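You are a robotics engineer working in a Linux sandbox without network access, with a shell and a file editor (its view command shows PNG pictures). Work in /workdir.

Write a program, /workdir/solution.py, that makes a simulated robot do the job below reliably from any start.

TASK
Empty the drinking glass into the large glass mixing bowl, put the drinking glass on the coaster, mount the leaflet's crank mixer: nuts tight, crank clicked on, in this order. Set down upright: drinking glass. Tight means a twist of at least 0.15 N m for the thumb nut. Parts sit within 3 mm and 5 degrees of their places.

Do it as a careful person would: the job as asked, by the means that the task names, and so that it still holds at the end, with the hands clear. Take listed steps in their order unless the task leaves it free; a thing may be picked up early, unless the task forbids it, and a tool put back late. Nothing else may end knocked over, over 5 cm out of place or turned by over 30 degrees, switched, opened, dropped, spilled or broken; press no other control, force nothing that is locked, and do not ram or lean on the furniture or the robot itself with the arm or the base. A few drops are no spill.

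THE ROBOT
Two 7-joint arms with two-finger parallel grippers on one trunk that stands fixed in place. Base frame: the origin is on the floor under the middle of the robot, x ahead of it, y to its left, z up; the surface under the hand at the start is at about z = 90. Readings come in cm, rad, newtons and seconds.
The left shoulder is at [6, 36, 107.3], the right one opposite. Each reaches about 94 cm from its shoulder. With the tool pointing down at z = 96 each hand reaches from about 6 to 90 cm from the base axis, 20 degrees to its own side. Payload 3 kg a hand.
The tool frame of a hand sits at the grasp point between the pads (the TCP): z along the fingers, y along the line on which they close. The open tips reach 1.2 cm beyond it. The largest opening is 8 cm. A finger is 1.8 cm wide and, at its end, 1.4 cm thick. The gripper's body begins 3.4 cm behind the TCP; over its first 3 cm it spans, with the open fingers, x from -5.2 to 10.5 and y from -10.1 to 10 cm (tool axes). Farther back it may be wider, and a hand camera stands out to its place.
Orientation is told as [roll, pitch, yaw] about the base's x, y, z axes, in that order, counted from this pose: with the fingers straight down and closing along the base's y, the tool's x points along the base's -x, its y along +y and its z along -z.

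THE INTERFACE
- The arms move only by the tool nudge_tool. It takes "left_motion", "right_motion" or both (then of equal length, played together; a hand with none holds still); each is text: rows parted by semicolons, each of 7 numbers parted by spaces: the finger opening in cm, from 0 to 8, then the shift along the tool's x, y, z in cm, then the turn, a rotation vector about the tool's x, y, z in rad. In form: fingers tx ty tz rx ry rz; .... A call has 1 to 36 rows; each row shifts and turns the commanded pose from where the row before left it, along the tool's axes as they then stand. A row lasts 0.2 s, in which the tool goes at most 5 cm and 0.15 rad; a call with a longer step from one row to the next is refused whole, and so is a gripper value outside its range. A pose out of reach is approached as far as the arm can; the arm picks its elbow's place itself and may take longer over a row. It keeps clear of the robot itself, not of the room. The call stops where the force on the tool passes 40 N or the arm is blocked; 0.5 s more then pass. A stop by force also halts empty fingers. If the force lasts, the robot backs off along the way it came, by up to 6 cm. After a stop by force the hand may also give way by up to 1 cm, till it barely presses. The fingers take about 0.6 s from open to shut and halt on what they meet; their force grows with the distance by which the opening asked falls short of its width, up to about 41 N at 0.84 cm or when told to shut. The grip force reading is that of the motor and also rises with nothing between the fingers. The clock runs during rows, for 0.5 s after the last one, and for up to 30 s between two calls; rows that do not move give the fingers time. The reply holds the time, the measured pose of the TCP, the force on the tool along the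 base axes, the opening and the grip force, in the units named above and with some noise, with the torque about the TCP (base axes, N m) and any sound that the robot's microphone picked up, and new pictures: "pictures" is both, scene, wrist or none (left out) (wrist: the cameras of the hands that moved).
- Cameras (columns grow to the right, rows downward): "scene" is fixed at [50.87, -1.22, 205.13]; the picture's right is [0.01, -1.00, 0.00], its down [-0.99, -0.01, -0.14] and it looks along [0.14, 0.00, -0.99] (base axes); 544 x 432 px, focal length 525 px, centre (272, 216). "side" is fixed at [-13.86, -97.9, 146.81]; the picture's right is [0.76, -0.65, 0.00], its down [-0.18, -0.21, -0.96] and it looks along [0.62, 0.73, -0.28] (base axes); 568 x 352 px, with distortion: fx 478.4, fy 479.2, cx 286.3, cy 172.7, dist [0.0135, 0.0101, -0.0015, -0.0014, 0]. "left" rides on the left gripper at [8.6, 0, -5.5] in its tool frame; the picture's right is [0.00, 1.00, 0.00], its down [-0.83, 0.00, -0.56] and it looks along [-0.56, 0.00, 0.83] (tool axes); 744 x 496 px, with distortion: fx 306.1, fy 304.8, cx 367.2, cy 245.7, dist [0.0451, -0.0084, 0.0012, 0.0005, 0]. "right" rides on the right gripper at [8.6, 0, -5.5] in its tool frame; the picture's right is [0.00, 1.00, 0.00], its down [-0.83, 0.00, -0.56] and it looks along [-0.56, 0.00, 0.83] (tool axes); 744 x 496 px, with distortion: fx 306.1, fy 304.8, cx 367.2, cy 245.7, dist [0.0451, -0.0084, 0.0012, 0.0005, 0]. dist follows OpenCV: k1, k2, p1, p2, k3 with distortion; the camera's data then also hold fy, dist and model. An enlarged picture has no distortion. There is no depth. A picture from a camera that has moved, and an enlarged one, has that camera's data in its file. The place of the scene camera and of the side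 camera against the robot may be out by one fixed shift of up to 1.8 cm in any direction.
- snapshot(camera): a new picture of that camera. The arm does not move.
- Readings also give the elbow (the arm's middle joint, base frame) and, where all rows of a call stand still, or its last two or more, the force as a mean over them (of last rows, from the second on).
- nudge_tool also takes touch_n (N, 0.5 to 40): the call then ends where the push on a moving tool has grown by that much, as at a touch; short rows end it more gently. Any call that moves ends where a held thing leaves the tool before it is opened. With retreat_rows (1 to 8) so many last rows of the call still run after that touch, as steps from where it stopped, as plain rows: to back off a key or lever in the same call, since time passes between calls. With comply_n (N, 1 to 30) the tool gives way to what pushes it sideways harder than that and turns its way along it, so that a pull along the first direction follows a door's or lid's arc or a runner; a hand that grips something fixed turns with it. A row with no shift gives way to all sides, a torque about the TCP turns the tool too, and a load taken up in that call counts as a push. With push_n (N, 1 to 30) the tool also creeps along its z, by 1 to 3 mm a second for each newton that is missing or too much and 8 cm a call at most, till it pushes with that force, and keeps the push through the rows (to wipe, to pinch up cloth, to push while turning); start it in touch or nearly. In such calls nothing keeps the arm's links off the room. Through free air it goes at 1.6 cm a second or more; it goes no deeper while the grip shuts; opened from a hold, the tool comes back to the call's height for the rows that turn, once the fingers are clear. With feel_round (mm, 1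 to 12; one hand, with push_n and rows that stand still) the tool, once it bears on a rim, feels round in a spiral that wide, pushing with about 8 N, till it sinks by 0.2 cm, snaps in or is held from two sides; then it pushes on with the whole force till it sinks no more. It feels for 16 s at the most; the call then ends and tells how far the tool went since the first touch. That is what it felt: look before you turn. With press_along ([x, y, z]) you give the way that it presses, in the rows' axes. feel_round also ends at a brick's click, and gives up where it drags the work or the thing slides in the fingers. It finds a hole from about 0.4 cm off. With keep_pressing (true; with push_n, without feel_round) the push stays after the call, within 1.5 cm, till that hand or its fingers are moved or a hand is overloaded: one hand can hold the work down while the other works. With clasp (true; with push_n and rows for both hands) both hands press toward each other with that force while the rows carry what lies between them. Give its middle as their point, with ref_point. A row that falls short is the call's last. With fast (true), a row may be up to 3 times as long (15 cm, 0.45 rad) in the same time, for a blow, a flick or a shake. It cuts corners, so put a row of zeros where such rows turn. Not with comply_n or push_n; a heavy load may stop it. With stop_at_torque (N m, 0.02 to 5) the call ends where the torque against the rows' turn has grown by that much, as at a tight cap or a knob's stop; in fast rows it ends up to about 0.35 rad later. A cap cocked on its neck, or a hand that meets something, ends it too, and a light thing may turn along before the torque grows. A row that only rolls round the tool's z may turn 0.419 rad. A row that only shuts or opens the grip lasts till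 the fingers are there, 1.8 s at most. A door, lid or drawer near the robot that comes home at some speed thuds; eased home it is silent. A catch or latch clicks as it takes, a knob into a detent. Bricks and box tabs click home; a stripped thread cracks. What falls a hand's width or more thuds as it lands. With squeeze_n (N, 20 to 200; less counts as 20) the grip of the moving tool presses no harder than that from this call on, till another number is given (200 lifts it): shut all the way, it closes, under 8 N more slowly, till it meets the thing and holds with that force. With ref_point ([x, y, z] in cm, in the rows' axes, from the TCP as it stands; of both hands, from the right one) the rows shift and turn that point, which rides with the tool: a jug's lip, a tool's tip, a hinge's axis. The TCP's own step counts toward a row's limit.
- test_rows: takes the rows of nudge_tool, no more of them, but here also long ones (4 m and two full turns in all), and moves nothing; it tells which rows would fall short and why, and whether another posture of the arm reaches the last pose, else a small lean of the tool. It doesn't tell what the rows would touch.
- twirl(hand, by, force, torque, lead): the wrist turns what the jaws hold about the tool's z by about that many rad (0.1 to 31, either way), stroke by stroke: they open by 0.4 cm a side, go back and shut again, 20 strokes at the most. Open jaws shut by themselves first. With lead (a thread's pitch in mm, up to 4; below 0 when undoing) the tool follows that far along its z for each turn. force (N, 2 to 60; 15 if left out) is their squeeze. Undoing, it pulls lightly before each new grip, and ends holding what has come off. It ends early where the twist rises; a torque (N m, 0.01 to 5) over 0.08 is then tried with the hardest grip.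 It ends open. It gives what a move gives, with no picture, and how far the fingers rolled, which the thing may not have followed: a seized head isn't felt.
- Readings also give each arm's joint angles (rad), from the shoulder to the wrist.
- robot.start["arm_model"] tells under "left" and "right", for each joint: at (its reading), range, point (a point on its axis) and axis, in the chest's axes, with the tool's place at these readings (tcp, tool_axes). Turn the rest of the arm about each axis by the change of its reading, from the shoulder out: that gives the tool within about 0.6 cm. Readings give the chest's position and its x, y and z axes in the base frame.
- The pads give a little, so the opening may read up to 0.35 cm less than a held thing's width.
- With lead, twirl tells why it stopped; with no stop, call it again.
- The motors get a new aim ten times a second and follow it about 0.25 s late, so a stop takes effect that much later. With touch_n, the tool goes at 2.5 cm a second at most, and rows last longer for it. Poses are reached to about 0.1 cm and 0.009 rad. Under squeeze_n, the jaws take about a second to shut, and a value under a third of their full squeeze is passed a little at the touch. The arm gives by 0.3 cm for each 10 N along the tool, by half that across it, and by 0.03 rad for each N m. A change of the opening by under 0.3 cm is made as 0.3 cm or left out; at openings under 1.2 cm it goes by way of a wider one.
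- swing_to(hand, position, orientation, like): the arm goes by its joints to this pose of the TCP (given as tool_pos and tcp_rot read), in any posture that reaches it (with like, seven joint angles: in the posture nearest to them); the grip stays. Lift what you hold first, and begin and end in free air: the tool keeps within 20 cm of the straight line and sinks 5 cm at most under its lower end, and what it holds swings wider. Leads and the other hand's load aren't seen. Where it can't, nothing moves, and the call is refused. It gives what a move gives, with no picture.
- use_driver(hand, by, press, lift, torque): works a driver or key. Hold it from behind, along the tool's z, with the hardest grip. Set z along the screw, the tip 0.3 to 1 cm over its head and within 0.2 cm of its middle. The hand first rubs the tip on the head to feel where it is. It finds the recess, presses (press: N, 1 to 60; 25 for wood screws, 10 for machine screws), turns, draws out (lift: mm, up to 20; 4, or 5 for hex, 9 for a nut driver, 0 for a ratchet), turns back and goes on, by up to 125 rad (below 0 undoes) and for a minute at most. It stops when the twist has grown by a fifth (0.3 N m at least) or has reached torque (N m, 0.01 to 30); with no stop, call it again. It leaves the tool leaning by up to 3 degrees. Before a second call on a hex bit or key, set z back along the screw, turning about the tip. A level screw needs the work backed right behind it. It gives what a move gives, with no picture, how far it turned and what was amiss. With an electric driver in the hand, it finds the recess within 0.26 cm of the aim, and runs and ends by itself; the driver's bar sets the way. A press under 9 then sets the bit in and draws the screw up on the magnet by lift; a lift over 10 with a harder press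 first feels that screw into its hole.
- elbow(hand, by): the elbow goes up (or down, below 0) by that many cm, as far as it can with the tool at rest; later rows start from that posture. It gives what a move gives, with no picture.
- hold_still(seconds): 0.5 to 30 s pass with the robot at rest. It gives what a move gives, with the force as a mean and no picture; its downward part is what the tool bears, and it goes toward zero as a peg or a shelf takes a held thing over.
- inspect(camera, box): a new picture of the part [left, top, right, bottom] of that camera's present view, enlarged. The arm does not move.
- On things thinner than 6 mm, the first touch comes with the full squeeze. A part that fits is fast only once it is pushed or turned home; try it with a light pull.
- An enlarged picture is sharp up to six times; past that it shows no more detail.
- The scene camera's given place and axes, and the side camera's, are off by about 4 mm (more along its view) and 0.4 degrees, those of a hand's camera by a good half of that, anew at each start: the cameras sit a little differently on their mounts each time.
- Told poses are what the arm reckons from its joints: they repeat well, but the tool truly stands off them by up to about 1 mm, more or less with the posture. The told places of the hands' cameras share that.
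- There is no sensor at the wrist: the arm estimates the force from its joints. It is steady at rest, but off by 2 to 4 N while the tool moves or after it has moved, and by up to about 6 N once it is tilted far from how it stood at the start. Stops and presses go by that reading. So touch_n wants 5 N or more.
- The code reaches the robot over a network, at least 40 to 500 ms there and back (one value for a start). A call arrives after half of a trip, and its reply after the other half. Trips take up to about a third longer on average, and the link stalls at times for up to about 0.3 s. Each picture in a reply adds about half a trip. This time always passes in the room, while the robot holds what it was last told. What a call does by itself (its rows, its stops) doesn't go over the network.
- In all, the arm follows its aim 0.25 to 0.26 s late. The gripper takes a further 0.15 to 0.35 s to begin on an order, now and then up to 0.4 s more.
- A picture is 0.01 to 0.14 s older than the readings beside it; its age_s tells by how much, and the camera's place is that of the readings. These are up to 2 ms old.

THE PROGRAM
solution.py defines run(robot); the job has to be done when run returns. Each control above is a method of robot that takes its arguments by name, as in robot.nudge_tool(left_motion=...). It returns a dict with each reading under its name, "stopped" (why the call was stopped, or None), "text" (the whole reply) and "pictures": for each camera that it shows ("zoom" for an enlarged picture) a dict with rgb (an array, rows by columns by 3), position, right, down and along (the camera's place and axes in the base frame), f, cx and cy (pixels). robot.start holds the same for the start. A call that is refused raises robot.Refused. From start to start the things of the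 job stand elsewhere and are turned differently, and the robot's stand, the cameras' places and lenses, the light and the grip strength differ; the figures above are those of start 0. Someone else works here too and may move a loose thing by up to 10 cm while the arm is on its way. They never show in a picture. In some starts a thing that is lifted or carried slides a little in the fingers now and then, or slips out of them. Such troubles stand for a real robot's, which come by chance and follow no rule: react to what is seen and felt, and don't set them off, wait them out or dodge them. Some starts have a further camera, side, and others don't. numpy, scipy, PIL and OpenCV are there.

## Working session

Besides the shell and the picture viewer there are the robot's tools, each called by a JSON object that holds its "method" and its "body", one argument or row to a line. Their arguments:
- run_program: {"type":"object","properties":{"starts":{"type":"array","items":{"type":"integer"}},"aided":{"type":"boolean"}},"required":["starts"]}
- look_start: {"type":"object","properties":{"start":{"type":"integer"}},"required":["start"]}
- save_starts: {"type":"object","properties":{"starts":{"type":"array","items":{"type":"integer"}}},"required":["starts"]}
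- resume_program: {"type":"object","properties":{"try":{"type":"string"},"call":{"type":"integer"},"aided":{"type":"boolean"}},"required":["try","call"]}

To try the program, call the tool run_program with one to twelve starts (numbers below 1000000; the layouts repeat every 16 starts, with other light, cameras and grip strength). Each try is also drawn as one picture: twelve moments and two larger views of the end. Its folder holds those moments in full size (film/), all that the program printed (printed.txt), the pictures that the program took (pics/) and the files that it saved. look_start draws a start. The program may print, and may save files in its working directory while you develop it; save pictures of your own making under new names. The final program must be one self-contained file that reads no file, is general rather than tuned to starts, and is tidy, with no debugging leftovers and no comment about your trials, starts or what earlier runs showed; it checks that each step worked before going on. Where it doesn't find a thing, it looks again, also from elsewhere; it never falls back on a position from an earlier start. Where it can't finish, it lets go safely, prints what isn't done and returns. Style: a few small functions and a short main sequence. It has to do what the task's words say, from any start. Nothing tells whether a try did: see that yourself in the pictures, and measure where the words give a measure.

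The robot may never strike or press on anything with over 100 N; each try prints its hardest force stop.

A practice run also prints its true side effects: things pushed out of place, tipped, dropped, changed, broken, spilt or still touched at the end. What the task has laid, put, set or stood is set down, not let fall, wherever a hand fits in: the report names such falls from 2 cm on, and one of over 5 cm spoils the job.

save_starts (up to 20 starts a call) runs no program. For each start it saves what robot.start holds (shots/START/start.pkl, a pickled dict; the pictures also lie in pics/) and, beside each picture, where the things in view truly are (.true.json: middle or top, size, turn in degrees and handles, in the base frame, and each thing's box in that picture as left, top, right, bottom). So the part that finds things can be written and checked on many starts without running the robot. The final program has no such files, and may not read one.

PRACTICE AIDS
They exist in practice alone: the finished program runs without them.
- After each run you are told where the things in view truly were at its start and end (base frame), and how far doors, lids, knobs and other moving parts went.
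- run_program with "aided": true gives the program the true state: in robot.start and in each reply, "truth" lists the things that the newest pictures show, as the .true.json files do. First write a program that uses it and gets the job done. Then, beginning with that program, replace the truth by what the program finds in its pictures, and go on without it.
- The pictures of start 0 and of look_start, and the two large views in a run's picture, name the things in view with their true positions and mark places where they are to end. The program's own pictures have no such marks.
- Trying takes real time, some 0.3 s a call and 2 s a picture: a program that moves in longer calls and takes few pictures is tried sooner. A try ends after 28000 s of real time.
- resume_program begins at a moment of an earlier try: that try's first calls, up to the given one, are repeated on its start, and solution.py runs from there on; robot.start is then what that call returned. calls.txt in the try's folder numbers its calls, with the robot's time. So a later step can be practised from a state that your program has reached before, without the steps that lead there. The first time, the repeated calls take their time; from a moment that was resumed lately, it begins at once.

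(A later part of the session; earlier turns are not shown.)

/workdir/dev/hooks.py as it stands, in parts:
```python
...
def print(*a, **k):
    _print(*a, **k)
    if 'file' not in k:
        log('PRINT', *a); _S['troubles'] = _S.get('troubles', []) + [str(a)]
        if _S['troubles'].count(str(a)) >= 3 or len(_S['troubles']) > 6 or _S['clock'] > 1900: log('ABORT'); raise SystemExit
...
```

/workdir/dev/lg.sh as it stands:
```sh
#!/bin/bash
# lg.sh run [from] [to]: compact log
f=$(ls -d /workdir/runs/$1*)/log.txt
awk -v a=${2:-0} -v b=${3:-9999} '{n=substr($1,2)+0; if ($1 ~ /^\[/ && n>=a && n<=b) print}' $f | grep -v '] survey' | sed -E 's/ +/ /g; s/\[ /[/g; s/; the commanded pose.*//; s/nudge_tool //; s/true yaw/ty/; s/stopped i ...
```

View /workdir/runs/022_start26/film.png

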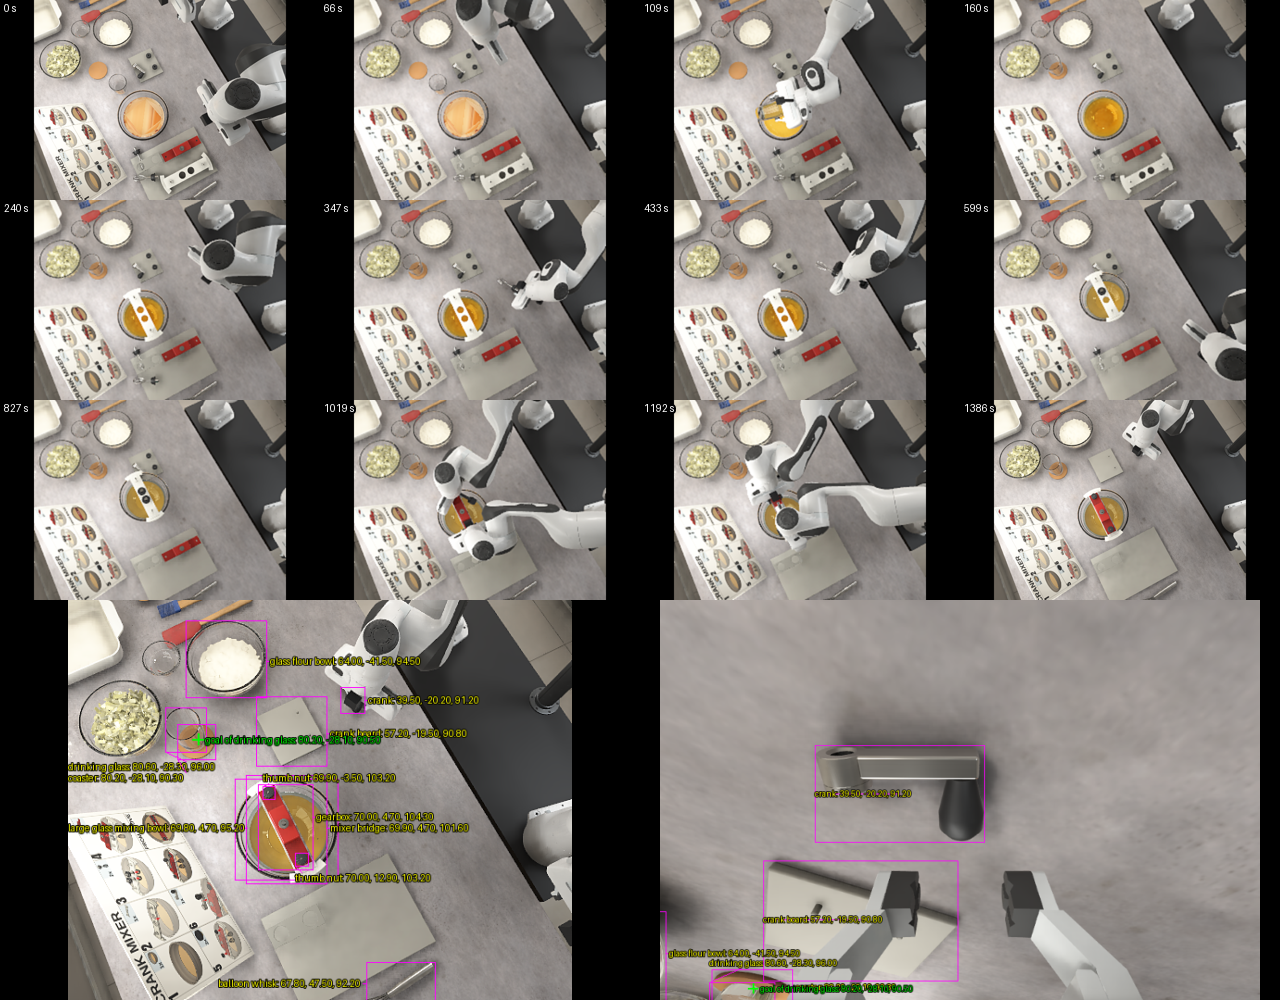

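```bash
cd /workdir && W=200 dev/lg.sh 022_start26 258 445 | grep -v "  held" | cut -c1-200; W=200 dev/lg.sh 022_start26 700 730
```

```text
[258] dragged [-4.5 -7.79 0. ] [-4.41 -7.51 -0. ] w 0.41 [3.8, 5.9, -1.9]
[258] LETGO
[261] PRINT no hand can get at the beater
[261] LETGO
[295] planned in 3 s
[295] approach beater left w 3.7 use 1 [80.18 17.41 92.4 ] lean 7 yaw 89 None
[298] meas beater [0.56, 0.55, 0.56, 0.56, 0.56, 0.55, 0.55, 0.38, 0.35] n1 moved 0.25 at [80.23 21.38 92.13] yaw 89.8 tilt 91.3 ERR [0.03 -0.12 0.03] ty 0.0 tilt 92
[301] meas beater [0.62] n2 moved 0.26 at [80.23 21.53 91.97] yaw 89.9 tilt 91.7 ERR [0.03 0.03 -0.13] ty 0.0 tilt 92
[302] at [80.25 17.58 92.04] lean 9 yaw 91 q [0.36 0.92 -0.15 1.06 -0.03 1.22 1.86]
[304] meas beater [0.63] n1 moved 0.06 at [80.23 21.56 91.96] yaw 89.8 tilt 91.5 ERR [0.03 0.06 -0.14] ty 1.0 tilt 92
[304] closed 3.66 39.2
[304] TROUBLE in take there is no way to lift the beater [0.63]
[304] PRINT there is no way to lift the beater
[304] LETGO
[338] planned in 4 s
[338] approach beater left w 1.4 use 1 [80.3 16.06 92.42] lean 5 yaw 91 None
[341] meas beater [0.57, 0.57, 0.57, 0.57, 0.57, 0.57, 0.57, 0.33, 0.29] n1 moved 0.29 at [80.03 21.6 91.85] yaw 84.2 tilt 90.7 ERR [0.03 0.1 -0.15] ty 0.0 tilt 92
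[344] meas beater [0.61, 0.61, 0.61, 0.62, 0.62, 0.62, 0.62, 0.44, 0.34] n2 moved 0.04 at [80.03 21.58 91.88] yaw 84.6 tilt 90.7 ERR [0.03 0.08 -0.12] ty 0.0 tilt 92
[345] at [80.03 16.06 92.42] lean 6 yaw 90 q [0.42 0.87 -0.28 1.16 0.35 1.13 1.66]
[347] meas beater [0.69] n1 moved 0.36 at [80.07 21.54 92.02] yaw 88.5 tilt 92.7 ERR [-0.03 0.04 -0.08] ty -1.0 tilt 93
[347] closed 1.26 39.1
[349] held beater [0.65, 0.66, 0.66] 0.66 slid 0.01 w 1.26 at [78.07 17.01 108.19] yaw 86.0 tilt 92.6 ERR [-0.03 0.01 -0.01] ty -1.0 tilt 93
[352] lower beater on table [38.98 10.69 92.88] lean 14 yaw 90
[354] held beater [0.61, 0.65, 0.64] 0.65 slid 0.06 w 1.26 at [39.1 16.02 93.73] yaw -90.0 tilt 84.7 ERR [-0. 0.02 0.03] ty 1.0 tilt 85
[359] held beater [0.6, 0.59, 0.66] 0.66 slid 0.21 w 1.26 at [39.05 16.08 91.62] yaw -91.5 tilt 86.0 ERR [0.05 0.08 0.02] ty 1.0 tilt 86
[359] lowered True off [0.06 0.01 -0.19] dist 0.25 q [0.71 -0.18 -0.08 2.74 0.43 0.47 1.83]
[362] meas beater [0.49, 0.5, 0.38, 0.38, 0.49, 0.49, 0.46, 0.38, 0.33] n1 moved 0.16 at [39.01 16.03 91.64] yaw -90.0 tilt 85.4 ERR [0.01 0.03 0.04] ty 1.0 tilt 86
[362] put done
[365] planned in 0 s
[365] approach beater left w 1.4 use 2 [39.01 10.28 92.35] lean 30 yaw 90 None
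[368] meas beater [0.66] n1 moved 0.21 at [38.94 16.06 91.49] yaw -90.0 tilt 85.8 ERR [-0.06 0.06 -0.11] ty 1.0 tilt 86
[371] meas beater [0.74] n2 moved 0.08 at [38.95 16.13 91.46] yaw -90.0 tilt 85.9 ERR [-0.05 0.13 -0.14] ty 1.0 tilt 86
[372] at [39.01 10.39 92.11] lean 31 yaw 91 q [-0.85 -1.02 1.62 2.36 0.62 1.24 1.82]
[374] meas beater [0.77] n1 moved 0.09 at [38.98 16.17 91.5 ] yaw -90.1 tilt 86.3 ERR [-0.02 0.07 -0.1 ] ty 1.0 tilt 87
[374] closed 1.26 38.8
[376] held beater [0.72, 0.76, 0.77] 0.77 slid 0.04 w 1.26 at [38.95 16.19 107.77] yaw -90.0 tilt 86.4 ERR [0.05 0.09 -0.13] ty 1.0 tilt 87
[378] left {} [41.95, 13.33, 111.92] F [-1.0, 1.0, 0.0] op 0.0 ['heard: thud', 'r 7: the held thing left the tool
[378] TROUBLE in go the left arm fell short: r 7: the held thing left the tool
[378] PRINT the left arm fell short: r 7: the held thing left the tool
[378] LETGO
[409] planned in 0 s
[409] approach beater left w 1.4 use 2 [39.55 19.82 92.39] lean 30 yaw 75 None
[412] meas beater [0.68] n1 moved 0.29 at [41.1 25.49 91.49] yaw -105.4 tilt 85.0 ERR [0. 0.09 -0.11] ty 153.0 tilt 86
[415] meas beater [0.76] n2 moved 0.07 at [41.13 25.53 91.47] yaw -105.4 tilt 85.0 ERR [0.03 0.13 -0.13] ty 153.0 tilt 86
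[416] at [39.56 20.03 92.25] lean 30 yaw 73 q [-0.74 -1.1 1.53 2.66 0.75 0.99 1.34]
[418] meas beater [0.76] n1 moved 0.15 at [41.2 25.52 91.49] yaw -105.1 tilt 86.0 ERR [-0. 0.12 -0.11] ty 151.0 tilt 86
[418] closed 1.26 39.2
[420] held beater [0.74, 0.74, 0.73] 0.74 slid 0.01 w 1.26 at [41.15 25.63 107.77] yaw -105.1 tilt 86.0 ERR [0.05 0.03 -0.13] ty 151.0 tilt 86
[423] lower beater on bridge [65.48 -0.5 103.35] lean 56 yaw 165
[425] held beater [0.66, 0.69, 0.69] 0.69 slid 0.23 w 1.26 at [65.81 -0.52 107.93] yaw -14.9 tilt 0.1 ERR [-0.09 0.08 -0.07] ty -180.0 tilt 1
[425] meas bridge [0.65] n1 moved 0.42 at [65.73 -2.32 101.65] yaw 90.2 tilt 0.0 ERR [0.03 0.08 -0.05] ty 90.0 tilt 0
[427] held beater [0.67, 0.68, 0.7] 0.7 slid 0.01 w 1.26 at [65.8 -0.14 108.08] yaw -14.8 tilt 0.1 ERR [-0. 0.06 -0.12] ty -180.0 tilt 1
[427] meas bridge [0.63] n2 moved 0.03 at [65.74 -2.31 101.65] yaw 90.2 tilt 0.0 ERR [0.04 0.09 -0.05] ty 90.0 tilt 0
[433] held beater [0.71, 0.71, 0.71] 0.71 slid 0.01 w 1.26 at [65.64 -0.18 99.93] yaw -14.8 tilt 0.0 ERR [-0.06 0.12 -0.07] ty -180.0 tilt 1
[433] meas bridge [0.77] n1 moved 0.07 at [65.71 -2.32 101.65] yaw 90.1 tilt 0.0 ERR [0.01 0.08 -0.05] ty 90.0 tilt 0
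[438] held beater [0.7, 0.7, 0.71] 0.71 slid 0.01 w 1.26 at [65.76 -0.19 97.49] yaw -14.7 tilt 0.1 ERR [-0.04 0.11 -0.01] ty -180.0 tilt 1
[438] lowered True off [0.04 -0.02 -0.06] dist 0.08 q [0.05 0.34 0.47 1.94 -1.89 0.3 -1.23]
[441] meas beater [0.84] n1 moved 0.08 at [65.69 -0.13 97.59] yaw -14.9 tilt 0.3 ERR [-0.11 0.17 0.09] ty -180.0 tilt 0
[441] put done
[441] ==== step 5 slide_back clock 819.0 real 1656
[700] meas gearbox [0.42, 0.55, 0.55, 0.55, 0.42, 0.42, 0.42] n2 moved 0.82 at [69.95 4.71 104.38] yaw -90.4 tilt 0.0 ERR [-0.05 0.01 0.08] ty -90.0 tilt 0
[700] nuts [((102.43), np.True_), ((102.43), np.True_)] height -0.00 [[69.9, -3.5, 103.2], [70.0, 12.9, 103.2]]
[700] ==== step 11 centre clock 1317.1 real 2791
[706] meas bowl [0.42, 0.42, 0.42, 0.37, 0.43, 0.37, 0.41] n1 moved 0.11 at [70.01 4.76 95.15] yaw -0.0 tilt 0.0 ERR [0.21 0.06 -0.05] ty -90.0 tilt 0
[706] meas gearbox [0.57, 0.57, 0.57, 0.56, 0.57, 0.57, 0.57] n1 moved 0.12 at [69.98 4.72 104.38] yaw -90.3 tilt 0.0 ERR [-0.02 0.02 0.08] ty -90.0 tilt 0
[706] ==== step 12 mount crank clock 1328.7 real 2819
[711] planned in 5 s
[711] approach crank right w 2.35 use 1 [62.69 -14.97 92.38] lean 2 yaw 25 None
[714] meas crank [0.72] n1 moved 0.19 at [62.74 -17.99 91.97] yaw 115.8 tilt 82.2 ERR [0.14 -0.09 -0.03] ty 116.0 tilt 82
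[717] meas crank [0.76] n2 moved 0.02 at [62.74 -18. 91.97] yaw 115.7 tilt 81.8 ERR [0.14 -0.1 -0.03] ty 116.0 tilt 82
[718] at [62.71 -14.96 92.27] lean 4 yaw 25 q [0.28 0.34 0.09 2.02 -0.14 0.75 0.02]
[720] meas crank [0.74] n1 moved 0.11 at [62.73 -18.05 91.98] yaw 114.8 tilt 80.3 ERR [0.13 -0.05 -0.02] ty 115.0 tilt 82
[720] closed 2.28 39.2
[722] held crank [0.57, 0.71, 0.72] 0.72 slid 0.14 w 2.28 at [62.75 -18.09 110.07] yaw 114.8 tilt 80.3 ERR [0.15 -0.09 -0.03] ty 115.0 tilt 82
[722] SETDOWN
[726] right [39.63, -17.12, 91.47] F [2.3, 0.9, -0.8] op 2.28 ["r 36: TOUCH
[728] TROUBLE in put there is no way to carry the crank on [0.57, 0.71, 0.72]
[728] PRINT there is no way to carry the crank on
[728] ABORT
[728] end clock 1385.3 real 2948
```

```bash
cd /workdir && W=200 dev/lg.sh 022_start16 62 362 | cut -c1-190
```

```text
[62] meas glass [0.72] n1 moved 0.13 at [82.41 -35.44 96. ] yaw -165.0 tilt 0.0 ERR [-0.09 0.06 0. ] ty 104.0 tilt 0
[62] put done
[62] ==== step 2 mount bridge clock 120.0 real 500
[67] meas bowl [0.35, 0.35, 0.35, 0.36, 0.37, 0.37, 0.35] n1 moved 0.16 at [75.13 -4.88 95.15] yaw -0.0 tilt 0.0 ERR [0.13 0.12 -0.05] ty -90.0 tilt 0
[71] planned in 0 s
[71] approach bridge left w 4.8 use 2 [73.92 26.49 93. ] lean 0 yaw 0 None
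[74] meas bridge [0.78] n1 moved 0.19 at [69.1 26.43 93.3 ] yaw 0.2 tilt 0.0 ERR [0.1 -0.07 0. ] ty 0.0 tilt 0
[77] meas bridge [0.8] n2 moved 0.02 at [69.1 26.43 93.3 ] yaw 0.2 tilt 0.0 ERR [0.1 -0.07 0. ] ty 0.0 tilt 0
[78] at [74.08 26.43 92.92] lean 0 yaw 0 q [0.42 0.6 -0.34 1.62 0.23 0.96 0.01]
[80] meas bridge [0.77] n1 moved 0.08 at [69.09 26.44 93.3 ] yaw -0.1 tilt 0.0 ERR [0.09 -0.06 0. ] ty 0.0 tilt 0
[80] closed 4.78 29.8
[82] held bridge [0.62, 0.62, 0.61] 0.62 slid 0.01 w 4.78 at [69.1 26.47 105.72] yaw -0.1 tilt 0.1 ERR [0.1 -0.03 0.02] ty 0.0 tilt 0
[85] lower bridge on table [47.99 -20.01 92.17] lean 0 yaw 0
[87] held bridge [0.78, 0.78, 0.81] 0.81 slid 0.01 w 4.78 at [43. -19.96 94.49] yaw -0.1 tilt 0.1 ERR [0. -0.06 -0.01] ty 0.0 tilt 0
[92] held bridge [0.8, 0.8, 0.83] 0.83 slid 0.01 w 4.78 at [43.06 -20.07 92.5 ] yaw 0.4 tilt 0.1 ERR [0.06 -0.07 -0. ] ty 0.0 tilt 0
[92] lowered True off [0.06 -0.07 -0. ] dist 0.18 q [1.03 0.62 -0.13 1.56 0.09 0.96 0.89]
[95] meas bridge [0.82] n1 moved 0.19 at [43.1 -20.06 92.5 ] yaw 0.4 tilt 0.0 ERR [0.1 -0.06 0. ] ty 0.0 tilt 0
[95] put done
[98] planned in 0 s
[98] approach bridge right w 4.8 use 2 [43.1 -20.06 92.2 ] lean 0 yaw 0 None
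[101] meas bridge [0.85] n1 moved 0.14 at [43.03 -19.99 92.5 ] yaw 0.5 tilt 0.0 ERR [0.03 0.01 0. ] ty 0.0 tilt 0
[104] meas bridge [0.86] n2 moved 0.11 at [43.07 -19.98 92.5 ] yaw 0.4 tilt 0.0 ERR [0.07 0.02 0. ] ty 0.0 tilt 0
[105] at [43.06 -20. 92.2 ] lean 0 yaw 1 q [0.39 -0.16 0.02 2.7 0.01 0.61 0.39]
[107] meas bridge [0.89] n1 moved 0.10 at [43.1 -20.01 92.5 ] yaw 0.6 tilt 0.0 ERR [0.1 -0.01 0. ] ty 0.0 tilt 0
[107] closed 4.79 30.1
[109] held bridge [0.75, 0.78, 0.78] 0.78 slid 0.08 w 4.79 at [43.03 -19.98 105.59] yaw 0.6 tilt 0.0 ERR [0.13 0.02 -0.11] ty 0.0 tilt 0
[111] lower bridge on bowl [75.11 -4.91 101.44] lean 0 yaw 90
[113] held bridge [0.75, 0.77, 0.81] 0.81 slid 0.07 w 4.79 at [75.09 -4.92 104.61] yaw 89.8 tilt 0.1 ERR [-0.01 0.08 -0.09] ty 90.0 tilt 0
[113] meas bowl [0.2] n1 moved 0.00 at [75.13 -4.88 95.15] yaw -0.0 tilt 0.0 ERR [0.13 0.12 -0.05] ty -90.0 tilt 0
[118] held bridge [0.81, 0.81, 0.82] 0.82 slid 0.03 w 4.79 at [75.19 -4.93 101.55] yaw 89.9 tilt 0.2 ERR [-0.01 0.07 -0.05] ty 90.0 tilt 0
[118] lowered True off [0.05 -0.05 -0.1 ] dist 0.15 q [0.39 0.77 0.05 1.07 -0.04 1.31 -1.13]
[121] meas bridge [0.75] n1 moved 0.15 at [75.19 -4.98 101.65] yaw 90.0 tilt 0.0 ERR [-0.01 0.02 -0.05] ty 90.0 tilt 0
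[121] put done
[121] ==== step 3 mount beater clock 206.3 real 581
[124] planned in 10 s
[124] approach beater left w 1.4 use 2 [84.84 28.85 93.18] lean 43 yaw 116 None
[127] meas beater [0.62, 0.62, 0.62, 0.62, 0.28, 0.36, 0.62, 0.3, 0.39] n1 moved 0.35 at [88.96 24.45 91.99] yaw 131.2 tilt 81.0 ERR [0.16 0.05 -0.01] ty -138.0 tilt 81
[130] meas beater [0.62] n2 moved 0.05 at [88.96 24.45 91.95] yaw 131.2 tilt 80.9 ERR [0.16 0.05 -0.05] ty -138.0 tilt 81
[131] at [85.14 28.85 93.04] lean 43 yaw 116 q [0.56 0.85 -0.66 1.5 1.52 0.71 1.23]
[133] meas beater [0.64] n1 moved 0.09 at [88.97 24.45 91.92] yaw 131.2 tilt 80.9 ERR [0.07 0.05 -0.08] ty -138.0 tilt 81
[133] closed 1.28 29.9
[135] held beater [0.72, 0.72, 0.71] 0.72 slid 0.01 w 1.28 at [88.98 24.49 108.14] yaw 130.9 tilt 80.8 ERR [0.08 0.09 -0.06] ty -138.0 tilt 81
[137] lower beater on bridge [74.91 -7.07 103.48] lean 40 yaw 30
[139] held beater [0.5, 0.61, 0.65] 0.65 slid 0.10 w 1.27 at [75.08 -7.12 108.06] yaw 45.0 tilt 0.1 ERR [0.08 -0.12 0.06] ty 146.0 tilt 1
[139] meas bridge [0.78] n1 moved 0.32 at [75.31 -5.12 101.65] yaw 89.9 tilt 0.0 ERR [0.11 -0.12 -0.05] ty 90.0 tilt 0
[145] held beater [0.62, 0.63, 0.66] 0.66 slid 0.02 w 1.27 at [75.39 -7.26 99.93] yaw 44.6 tilt 0.0 ERR [0.09 -0.06 0.03] ty 146.0 tilt 1
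[145] meas bridge [0.72] n1 moved 0.12 at [75.28 -5.18 101.65] yaw 90.2 tilt 0.0 ERR [0.08 -0.18 -0.05] ty 90.0 tilt 0
[149] left [75.08, -7.34, 103.6] F [0.2, 1.3, 1.7] op 1.27 ["r 16: TOUCH
[150] held beater [0.57, 0.56, 0.61] 0.61 slid 0.00 w 1.27 at [75.29 -7.26 97.58] yaw 45.1 tilt 0.0 ERR [0.09 -0.06 -0.02] ty 146.0 tilt 1
[150] lowered True off [0.01 0.07 0.03] dist 0.08 q [1.22 1.06 -1.01 1.1 0.22 0.98 1.13]
[153] meas beater [0.58, 0.58, 0.58, 0.3, 0.44, 0.44, 0.4, 0.57, 0.57] n1 moved 0.17 at [75.36 -7.22 97.52] yaw 45.2 tilt 0.3 ERR [0.16 -0.02 0.02] ty 146.0 tilt 0
[153] put done
[153] ==== step 4 mount beater 2 clock 262.1 real 697
[157] swing left
[159] planned in 4 s
[159] approach beater left w 3.7 use 1 [70.21 10.35 93.27] lean 32 yaw 147 None
[163] meas beater [0.59, 0.59, 0.58, 0.59, 0.39, 0.34, 0.49, 0.34, 0.24] n1 moved 0.32 at [74.01 8.86 91.94] yaw 159.1 tilt 80.2 ERR [0.01 0.16 -0.06] ty 104.0 tilt 80
[166] meas beater [0.62] n2 moved 0.03 at [74. 8.85 91.94] yaw 159.1 tilt 80.3 ERR [0. 0.15 -0.06] ty 104.0 tilt 80
[167] at [70.26 10.51 93.18] lean 31 yaw 148 q [2.42 -0.99 -1.98 1.89 -0.95 0.52 -2.93]
[169] meas beater [0.57, 0.57, 0.48, 0.57, 0.57, 0.35, 0.33, 0.34, 0.32] n1 moved 0.31 at [74.04 9.07 91.91] yaw 159.1 tilt 80.3 ERR [0.04 0.17 -0.09] ty 98.0 tilt 80
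[169] closed 3.5 29.7
[170] left {} [69.36, 13.46, 100.88] F [0.8, 0.8, 2.2] op 0.0 ['r 6: the held thing left the tool
[170] TROUBLE in go the left arm fell short: r 6: the held thing left the tool
[170] PRINT the left arm fell short: r 6: the held thing left the tool
[170] LETGO
[202] planned in 6 s
[206] meas bowl [0.31, 0.4, 0.31, 0.31, 0.41, 0.41, 0.39] n1 moved 0.34 at [74.84 -5.04 95.15] yaw -0.0 tilt 0.0 ERR [-0.16 -0.04 -0.05] ty -90.0 tilt 0
[207] approach bowl right w 0.5 use 2 [80.38 -14.65 99.6 ] lean 8 yaw 30 None
[210] meas bowl [0.36] n1 moved 0.00 at [74.84 -5.04 95.15] yaw -0.0 tilt 0.0 ERR [-0.16 -0.04 -0.05] ty -90.0 tilt 0
[213] meas bowl [0.3] n2 moved 0.00 at [74.84 -5.04 95.15] yaw -0.0 tilt 0.0 ERR [-0.16 -0.04 -0.05] ty -90.0 tilt 0
[214] at [80.36 -14.61 99.55] lean 8 yaw 30 q [0.2 0.92 0.09 0.86 0.06 1.41 -0.28]
[216] dragged [2.33 -8.69 0. ] [2.32 -8.59 -0. ] w 0.42 [-3.0, 5.0, -0.6]
[216] LETGO
[219] right {} [82.81, -23.96, 102.43] F [0.5, -0.7, -1.7] op 3.5 ['right OOR: row 4 (row 4: the arm is stretched; short']
[219] PRINT no hand can get at the beater
[219] LETGO
[238] swing left
[254] planned in 1 s
[254] approach beater left w 1.4 use 2 [66.5 2.08 92.19] lean 47 yaw -168 None
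[257] meas beater [0.61, 0.61, 0.61, 0.35, 0.61, 0.61, 0.59, 0.34, 0.32] n1 moved 0.18 at [72.4 3.39 91.57] yaw -167.8 tilt 86.4 ERR [-0. 0.09 -0.03] ty -92.0 tilt 86
[260] meas beater [0.63] n2 moved 0.12 at [72.39 3.37 91.51] yaw -167.9 tilt 85.9 ERR [-0.01 0.07 -0.09] ty -92.0 tilt 86
[261] at [66.61 2.23 92.08] lean 46 yaw -168 q [0.43 0.5 0.13 1.9 -1.44 0.56 -1.2 ]
[263] meas beater [0.6, 0.61, 0.6, 0.39, 0.61, 0.61, 0.6, 0.31, 0.39] n1 moved 0.14 at [72.37 3.37 91.51] yaw -167.7 tilt 86.4 ERR [-0.03 0.07 -0.09] ty -91.0 tilt 87
[263] closed 1.27 29.5
[265] held beater [0.64, 0.65, 0.66] 0.66 slid 0.02 w 1.27 at [73.8 5.92 107.83] yaw -168.5 tilt 86.7 ERR [0. 0.02 -0.07] ty -90.0 tilt 87
[267] lower beater on bridge [77.22 -11.55 103.44] lean 41 yaw -43
[269] held beater [0.42, 0.44, 0.54] 0.54 slid 0.99 w 1.27 at [77.64 -12.13 108.11] yaw -44.7 tilt 4.5 ERR [-0.06 0.07 0.01] ty -29.0 tilt 8
[269] meas bridge [0.63] n1 moved 0.64 at [77.17 -13.84 101.65] yaw 92.5 tilt 0.0 ERR [-0.03 -0.04 -0.05] ty 93.0 tilt 0
[271] held beater [0.52, 0.53, 0.65] 0.65 slid 0.56 w 1.27 at [77.26 -11.82 108.26] yaw -42.4 tilt 3.4 ERR [0.06 -0.12 0.06] ty -27.0 tilt 4
[271] meas bridge [0.62] n2 moved 0.07 at [77.17 -13.84 101.65] yaw 92.5 tilt 0.0 ERR [-0.03 -0.04 -0.05] ty 93.0 tilt 0
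[273] held beater [0.66, 0.67, 0.68] 0.68 slid 0.01 w 1.27 at [77.03 -11.73 108.11] yaw -42.4 tilt 0.2 ERR [0.03 -0.13 0.01] ty -27.0 tilt 0
[273] meas bridge [0.63] n3 moved 0.07 at [77.17 -13.88 101.65] yaw 92.5 tilt 0.0 ERR [-0.03 -0.08 -0.05] ty 93.0 tilt 0
[279] held beater [0.64, 0.65, 0.68] 0.68 slid 0.01 w 1.27 at [77.08 -11.72 99.88] yaw -42.4 tilt 0.5 ERR [0.08 -0.12 0.08] ty -27.0 tilt 1
[279] meas bridge [0.65] n1 moved 0.33 at [77.06 -13.91 101.65] yaw 91.6 tilt 0.0 ERR [-0.14 -0.11 -0.05] ty 93.0 tilt 0
[284] held beater [0.58, 0.58, 0.6] 0.6 slid 0.00 w 1.27 at [76.93 -11.68 97.57] yaw -43.4 tilt 0.2 ERR [0.03 -0.18 0.07] ty -28.0 tilt 0
[284] lowered True off [-0.07 0.08 0.02] dist 0.13 q [0.43 0.8 0.22 1.19 -0.07 0.59 -0.16]
[287] meas beater [0.61, 0.61, 0.62, 0.56, 0.61, 0.53, 0.42, 0.6, 0.6] n1 moved 0.11 at [76.96 -11.75 97.49] yaw -43.4 tilt 0.7 ERR [0.06 -0.25 -0.01] ty -28.0 tilt 0
[287] put done
[287] ==== step 5 slide_back clock 488.2 real 1366
[293] meas bowl [0.39, 0.39, 0.32, 0.32, 0.42, 0.33, 0.39] n1 moved 0.19 at [77.17 -13.82 95.15] yaw -0.0 tilt 0.0 ERR [0.27 -0.02 -0.05] ty -87.0 tilt 0
[294] approach bowl right w 0.5 use 2 [71.62 -4.2 99.6 ] lean 8 yaw 30 None
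[297] meas bowl [0.24] n1 moved 0.00 at [77.17 -13.82 95.15] yaw -0.0 tilt 0.0 ERR [0.27 -0.02 -0.05] ty -87.0 tilt 0
[300] meas bowl [0.26] n2 moved 0.00 at [77.17 -13.82 95.15] yaw -0.0 tilt 0.0 ERR [0.27 -0.02 -0.05] ty -87.0 tilt 0
[301] at [71.6 -4.24 99.57] lean 8 yaw 30 q [0.35 0.65 0.19 1.34 -0.27 1.18 0.08]
[303] dragged [-2.32 8.59 -0. ] [-2.12 8.2 -0. ] w 0.42 [0.7, -5.7, 0.8]
[303] LETGO
[306] ==== step 6 mount gearbox clock 523.6 real 1462
[309] planned in 0 s
[309] approach gearbox left w 4 use 2 [60.62 17.01 92.9 ] lean 15 yaw -11 None
[312] meas gearbox [0.62, 0.62, 0.61, 0.61, 0.62, 0.62, 0.62] n1 moved 0.15 at [60.73 17.04 93.15] yaw 169.3 tilt 0.0 ERR [0.13 -0.06 0.05] ty 169.0 tilt 0
[315] meas gearbox [0.63] n2 moved 0.06 at [60.72 17.03 93.15] yaw 169.3 tilt 0.0 ERR [0.12 -0.07 0.05] ty 169.0 tilt 0
[316] at [60.76 17.05 92.91] lean 15 yaw -11 q [0.13 0.21 0.19 2.29 -0.19 0.39 0.3 ]
[318] meas gearbox [0.59, 0.43, 0.59, 0.59, 0.59, 0.59, 0.59] n1 moved 0.09 at [60.68 17.04 93.15] yaw 169.3 tilt 0.0 ERR [0.08 -0.06 -0.05] ty 169.0 tilt 0
[318] closed 4.04 29.4
[320] held gearbox [0.59, 0.58, 0.58] 0.59 slid 0.03 w 4.04 at [60.62 17.06 108.49] yaw 169.4 tilt 0.1 ERR [0.12 -0.04 -0.01] ty 169.0 tilt 0
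[323] lower gearbox on table [43.05 -20. 92.11] lean 15 yaw 0
[325] held gearbox [0.57, 0.6, 0.6] 0.6 slid 0.11 w 4.04 at [43.07 -20.03 94.35] yaw -179.6 tilt 0.5 ERR [0.07 -0.03 0.05] ty -180.0 tilt 0
[329] left [43.01, -20.0, 92.12] F [-0.7, -0.2, 0.5] op 4.04 ["r 13: TOUCH
[330] held gearbox [0.58, 0.58, 0.59] 0.59 slid 0.02 w 4.04 at [42.98 -20.03 92.46] yaw 179.9 tilt 0.2 ERR [0.08 -0.03 0.06] ty 180.0 tilt 0
[330] lowered True off [-0.03 -0.03 0.11] dist 0.15 q [0.64 0.53 0.42 1.81 -0.61 0.79 1.43]
[333] meas gearbox [0.62] n1 moved 0.04 at [43.02 -20.01 92.35] yaw -180.0 tilt 0.0 ERR [0.12 -0.01 0.05] ty 180.0 tilt 0
[333] put done
[336] planned in 0 s
[336] approach gearbox right w 4 use 2 [43.02 -20.01 92.1 ] lean 0 yaw 0 None
[339] meas gearbox [0.68] n1 moved 0.08 at [43.02 -19.95 92.35] yaw -179.9 tilt 0.0 ERR [0.12 0.05 0.05] ty 180.0 tilt 0
[342] meas gearbox [0.67] n2 moved 0.03 at [43.02 -19.94 92.35] yaw -179.9 tilt 0.0 ERR [0.12 0.06 0.05] ty 180.0 tilt 0
[343] at [42.99 -19.98 92.05] lean 0 yaw 0 q [0.19 -0.16 0.23 2.7 0.06 0.61 0.36]
[345] meas gearbox [0.66] n1 moved 0.04 at [42.99 -20. 92.35] yaw -179.9 tilt 0.0 ERR [0.09 0. -0.05] ty 180.0 tilt 0
[345] closed 4.04 29.4
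[347] held gearbox [0.66, 0.66, 0.66] 0.66 slid 0.03 w 4.04 at [42.91 -20.04 108.46] yaw -179.8 tilt 0.1 ERR [0.11 0.06 -0.04] ty 180.0 tilt 0
[349] lower gearbox on bridge [74.99 -5.9 104.1 ] lean 0 yaw -88
[351] held gearbox [0.48, 0.55, 0.69] 0.69 slid 0.20 w 4.04 at [71.66 -6.2 107.53] yaw 91.3 tilt 0.6 ERR [0.06 -0.1 0.03] ty 91.0 tilt 0
[353] held gearbox [0.65, 0.69, 0.69] 0.69 slid 0.08 w 4.04 at [74.88 -5.8 107.63] yaw 91.8 tilt 0.3 ERR [0.08 -0.1 -0.07] ty 91.0 tilt 0
[353] meas bridge [0.88] n2 moved 0.32 at [75.01 -5.85 101.65] yaw 92.7 tilt 0.0 ERR [0.01 -0.05 -0.05] ty 93.0 tilt 0
[357] right [74.95, -5.72, 103.99] F [-0.6, -0.4, 0.2] op 4.04 ["r 23: TOUCH
[358] held gearbox [0.63, 0.63, 0.64] 0.64 slid 0.01 w 4.04 at [74.99 -5.8 104.27] yaw 92.6 tilt 0.4 ERR [-0.01 -0.1 -0.03] ty 92.0 tilt 0
[358] lowered True off [-0.01 0.04 -0.11] dist 0.15 q [0.31 0.73 0.17 1.07 -0.12 1.34 1.99]
[361] meas gearbox [0.7] n1 moved 0.16 at [74.99 -5.76 104.38] yaw 92.5 tilt 0.0 ERR [-0.01 -0.06 0.08] ty 92.0 tilt 0
[361] put done
[361] ==== step 7 mount nut clock 600.1 real 1608
```

View /workdir/runs/022_start16/film.png

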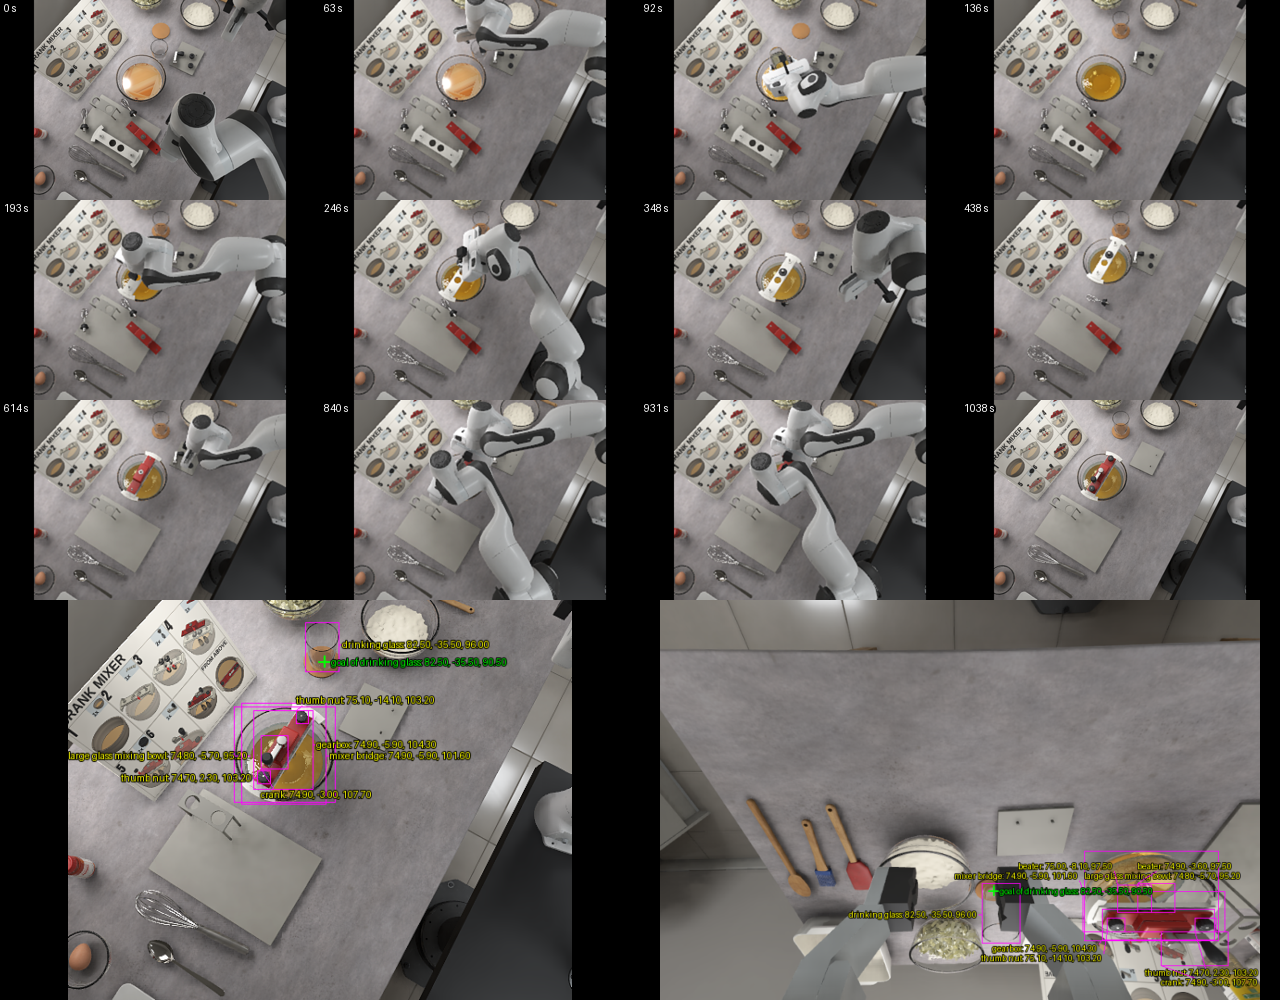

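```bash
cd /workdir && ls runs/022_start16/film | head -14; python - <<'E'
import cv2, glob, numpy as np
fs = sorted(glob.glob('/workdir/runs/022_start16/film/*'))
ims = [cv2.imread(f) for f in fs]; print(ims[0].shape)
h, w = ims[0].shape[:2]
cr = [cv2.resize(im[int(h*.45):, :int(w*.6)], None, fx=1.5, fy=1.5) for im in [ims[i] for i in (0, 3, 4, 5, 6, 11)]]
cv2.imwrite('/workdir/pics/m.png', np.vstack([np.hstack(cr[:3]), np.hstack(cr[3:])]))
E
grep -i "whisk" runs/022_start16/printed.txt | head -3; ls runs/022_start16 | grep -v "^ov_\|^state" 
```

```text
00_0s.png
01_63s.png
02_92s.png
03_136s.png
04_193s.png
05_246s.png
06_348s.png
07_438s.png
08_614s.png
09_840s.png
10_931s.png
11_1038s.png
(400, 640, 3)
calls.txt
film
film.png
log.txt
pics
printed.txt
solution.py
```

View /workdir/pics/m.png

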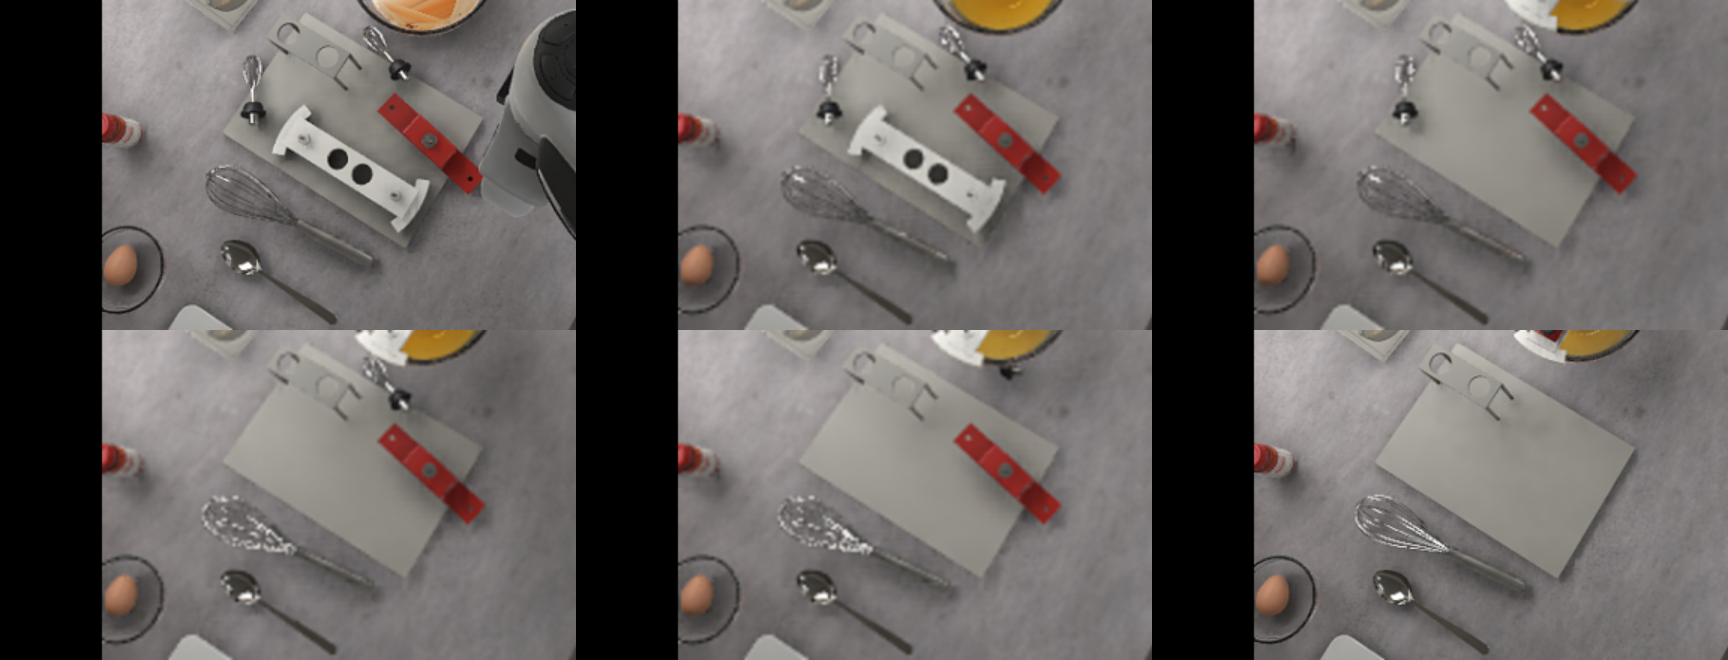

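```bash
cd /workdir && cat dev/lib.py dev/rep.py dev/pl1.py | head -120
```

```text
import glob, json, os, sys, time, pickle
SRC = ''.join(open(f).read() for f in sorted(glob.glob('/workdir/src/[a-z]_*.py')))
exec(compile(SRC, 'solution', 'exec'))
np.set_printoptions(precision=3, suppress=True, linewidth=200)
def load(path):
    path = path.replace('.png', '').replace('.json', '')
    p = json.load(open(path + '.json'))
    p = {k: (np.array(v, float) if isinstance(v, list) else v) for k, v in p.items()}
    p['rgb'] = cv2.imread(path + '.png')[:, :, ::-1].copy()
    return p
def save(name, *ims, cols=None):
    cols = cols or len(ims)
    ims = [np.dstack([i] * 3) if i.ndim == 2 else i for i in ims]
    rows = [ims[i:i + cols] for i in range(0, len(ims), cols)]
    out = []
    for r in rows:
        h = max(i.shape[0] for i in r)
        out.append(np.hstack([np.pad(i, ((0, h - i.shape[0]), (0, 0), (0, 0))) for i in r]))
    w = max(i.shape[1] for i in out)
    cv2.imwrite('/workdir/pics/' + name + '.png', np.vstack([np.pad(i, ((0, 0), (0, w - i.shape[1]), (0, 0))) for i in out])[:, :, ::-1].astype(np.uint8))
def rundir(s): return glob.glob(f'/workdir/runs/00[56]_start{s}')[0]
def truth(s): return json.load(open(rundir(s) + '/truth.json'))
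def rgb_of(view): return (np.exp(view.image) - 16).clip(0, 255).astype(np.uint8)
def overlay(view, items, k=1, im=None, spread=0.06, crop=None, hidden=False):
    if im is None: im = cv2.resize(rgb_of(view), None, fx=k, fy=k, interpolation=cv2.INTER_CUBIC)
    allp = []
    for shape, pose in items:
        m = match_edges(shape, pose, view, spread)
        if hidden:
            for u in (view.project(apply(pose, shape.cloud)) + .5) * k - .5: cv2.circle(im, tuple((u * 16).astype(int)), 10, (0, 200, 255), -1, cv2.LINE_AA, 4)
        if not len(m): continue
        uv = (view.project(m[:, :3]) + .5) * k - .5; allp.append(uv)
        for u, r in zip(uv, m):
            ok = r[7] * np.exp(-.5 * (r[6] / max(spread, .08)) ** 2) > .4
            cv2.circle(im, tuple((u * 16).astype(int)), 14, (0, 255, 0) if ok else (255, 0, 255), -1, cv2.LINE_AA, 4)
    if crop and allp:
        u = np.vstack(allp); a = np.maximum(u.min(0) - crop, 0).astype(int); b = (u.max(0) + crop).astype(int)
        im = im[a[1]:b[1], a[0]:b[0]]
    return im
def fitto(im, w, h):
    k = min(w / im.shape[1], h / im.shape[0]); im = cv2.resize(im, None, fx=k, fy=k, interpolation=cv2.INTER_AREA)[:h, :w]
    return np.pad(im, ((0, h - im.shape[0]), (0, w - im.shape[1]), (0, 0)))
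def mount_of(pic, tool):
    return inv(tool) @ View(pic).camera
def describe(T):
    return f"{place(T).round(2)} yaw {np.degrees(heading(T[:3,0])):.1f} z {T[:3,2].round(3)}"
CAM = np.eye(4); CAM[:3] = np.transpose([[0, 1, 0], unit(np.array([-0.827, 0, -0.562])), unit(np.array([-0.562, 0, 0.827])), [8.555, 0, -5.405]])
def tool_of(pic): return View(pic).camera @ inv(CAM)
def calib(pics, B=np.eye(4)):
    V = [View(p, B @ inv(tool_of(p))) for p in pics]
    A, sc = max([fit(OPEN_PADS, shift(*V[0].camera[:3, 2] * d), V, [.5] * 3 + [.003] * 3, (.5, .25, .12, .06, .03), shift(*V[0].eye)) for d in (0, -.5, .5, -1, 1)], key=lambda f: f[1])
    return inv(A) @ B, sc
def view_of(pic, C, g=8):
    T = tool_of(pic); return View(pic, T @ C @ inv(T), [(fingers(g), T)])
_cache = {}
def dataset(s):
    """survey views and zoom views of a layout"""
    if s in _cache: return _cache[s]
    fs = sorted(glob.glob(rundir(s) + '/pics/*.png'))[5:]
    sv, zv = [], []
    B = {k[1]: about(place(M), turn(x[3:6])) for k, (M, x) in pickle.load(open('/workdir/dev/cal1.pkl', 'rb')).items() if k[0] == s and os.environ.get('ROT')}
    C = {side: calib([load(f) for f in fs if side in os.path.basename(f)], B.get(side, np.eye(4)))[0] for side in ('left', 'right')}
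    for f in fs:
        b = os.path.basename(f)
        if 'left' in b: side = 'left'
        if 'right' in b: side = 'right'
        (zv if 'zoom' in b else sv).append(view_of(load(f), C[side]))
    _cache.clear(); _cache[s] = sv, zv
    return sv, zv
def shots(run):
    """call number -> picture file"""
    d = glob.glob(f'/workdir/runs/{run}*')[0]
    calls = [int(l.split()[0]) for l in open(d + '/calls.txt') if l.split()[-1] in ('snapshot', 'inspect')]
    fs = [f for f in sorted(glob.glob(d + '/pics/*.png'), key=lambda f: int(os.path.basename(f).split('_')[0])) if not os.path.basename(f).startswith('000')]
    return dict(zip(calls[::-1], fs[::-1]))
"""Replay harness: views and logged estimates of earlier runs."""
from lib import *
import re
MID = {'glass': (0, 0, 5.4), 'bowl': (0, 0, 5.15), 'coaster': (0, 0, .3), 'bridge': (0, 0, .3), 'beater': (0, 0, -3.8), 'gearbox': (0, 0, 2.35), 'nut': (0, 0, .8), 'crank': (2.85, 0, 2.3)}
def vec(s): return np.array([float(v) for v in s.split()])
class Run:
    def __init__(s, name):
        s.dir = glob.glob(f'/workdir/runs/{name}')[0]; s.shots = shots(name); s.rec = []
        s.C = {a['side']: a['correction'] for a in pickle.load(open(s.dir + '/state_01.pkl', 'rb'))['arms']}
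        for l in open(s.dir + '/log.txt'):
            m = re.match(r'\[(\d+)\]\s+(held|meas) (\w+) (.*) at \[(.*?)\] yaw (\S+) tilt (\S+) ERR \[(.*?)\] true yaw (\S+)', l)
            if m:
                at, err, yaw, ty = vec(m[5]), vec(m[8]), float(m[6]), float(m[9])
                n = re.search(r' n(\d) ', m[4]); w = re.search(r' w (\S+)', m[4])
                P = shift(*at) @ turn(Z, radians(yaw)) @ shift(*-np.array(MID[m[3]]))
                T = shift(*at - err) @ turn(Z, radians(yaw + (ty - yaw + 90) % 180 - 90)) @ shift(*-np.array(MID[m[3]]))
                s.rec.append(dict(call=int(m[1]), how=m[2], kind=m[3], est=P, true=T, err=err, n=int(n[1]) if n else 1, w=float(w[1]) if w else None))
    def view(s, call, w=4.0, load=True):
        f = s.shots[call]; p = load_pic(f); T = tool_of(p); side = 'left' if 'left' in os.path.basename(f) else 'right'
        held = [r for r in s.rec if r['call'] == call and r['how'] == 'held']
        sc = [(fingers(round(held[0]['w'] if held else w, 1)), T)] + [(SHAPES[r['kind']], r['est']) for r in held if load and r['kind'] != 'beater']
        v = View(p, T @ s.C[side] @ inv(T), sc); v.tool = T; return v
    def views(s, r, w=4.0):
        calls = sorted(c for c in s.shots if c <= r['call'])[-r['n']:]
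        return [s.view(c, w, r['how'] != 'held') for c in calls]
load_pic = load
from lib import *
class Fake:
    def __init__(s, n): s.start = pickle.load(open(f'/workdir/shots/{n}/start.pkl', 'rb'))
    def test_rows(s, **k): return {'text': ''}
def parked(n):
    arms = [Arm(Fake(n), side) for side in ('left', 'right')]
    for a in arms:
        for P in between(a.pose, a.park, 5, .2): a.joints = a.solve(P, a.joints)
        a.pose = a.park
    return arms
def scene(n):
    th = [Thing(*t) for t in pickle.load(open(f'/workdir/dev/things{n}.pkl', 'rb'))]
    for t in th: t.settle(th)
    f = f'/workdir/dev/clutter{n}.pkl'
    if not os.path.exists(f): pickle.dump(find_clutter(dataset(n)[0], th), open(f, 'wb'))
    return th, *pickle.load(open(f, 'rb'))
def gd(room, part, r):
    if not r: return 'NONE'
    g = r.grasp; T = part.pose @ g.pose
```

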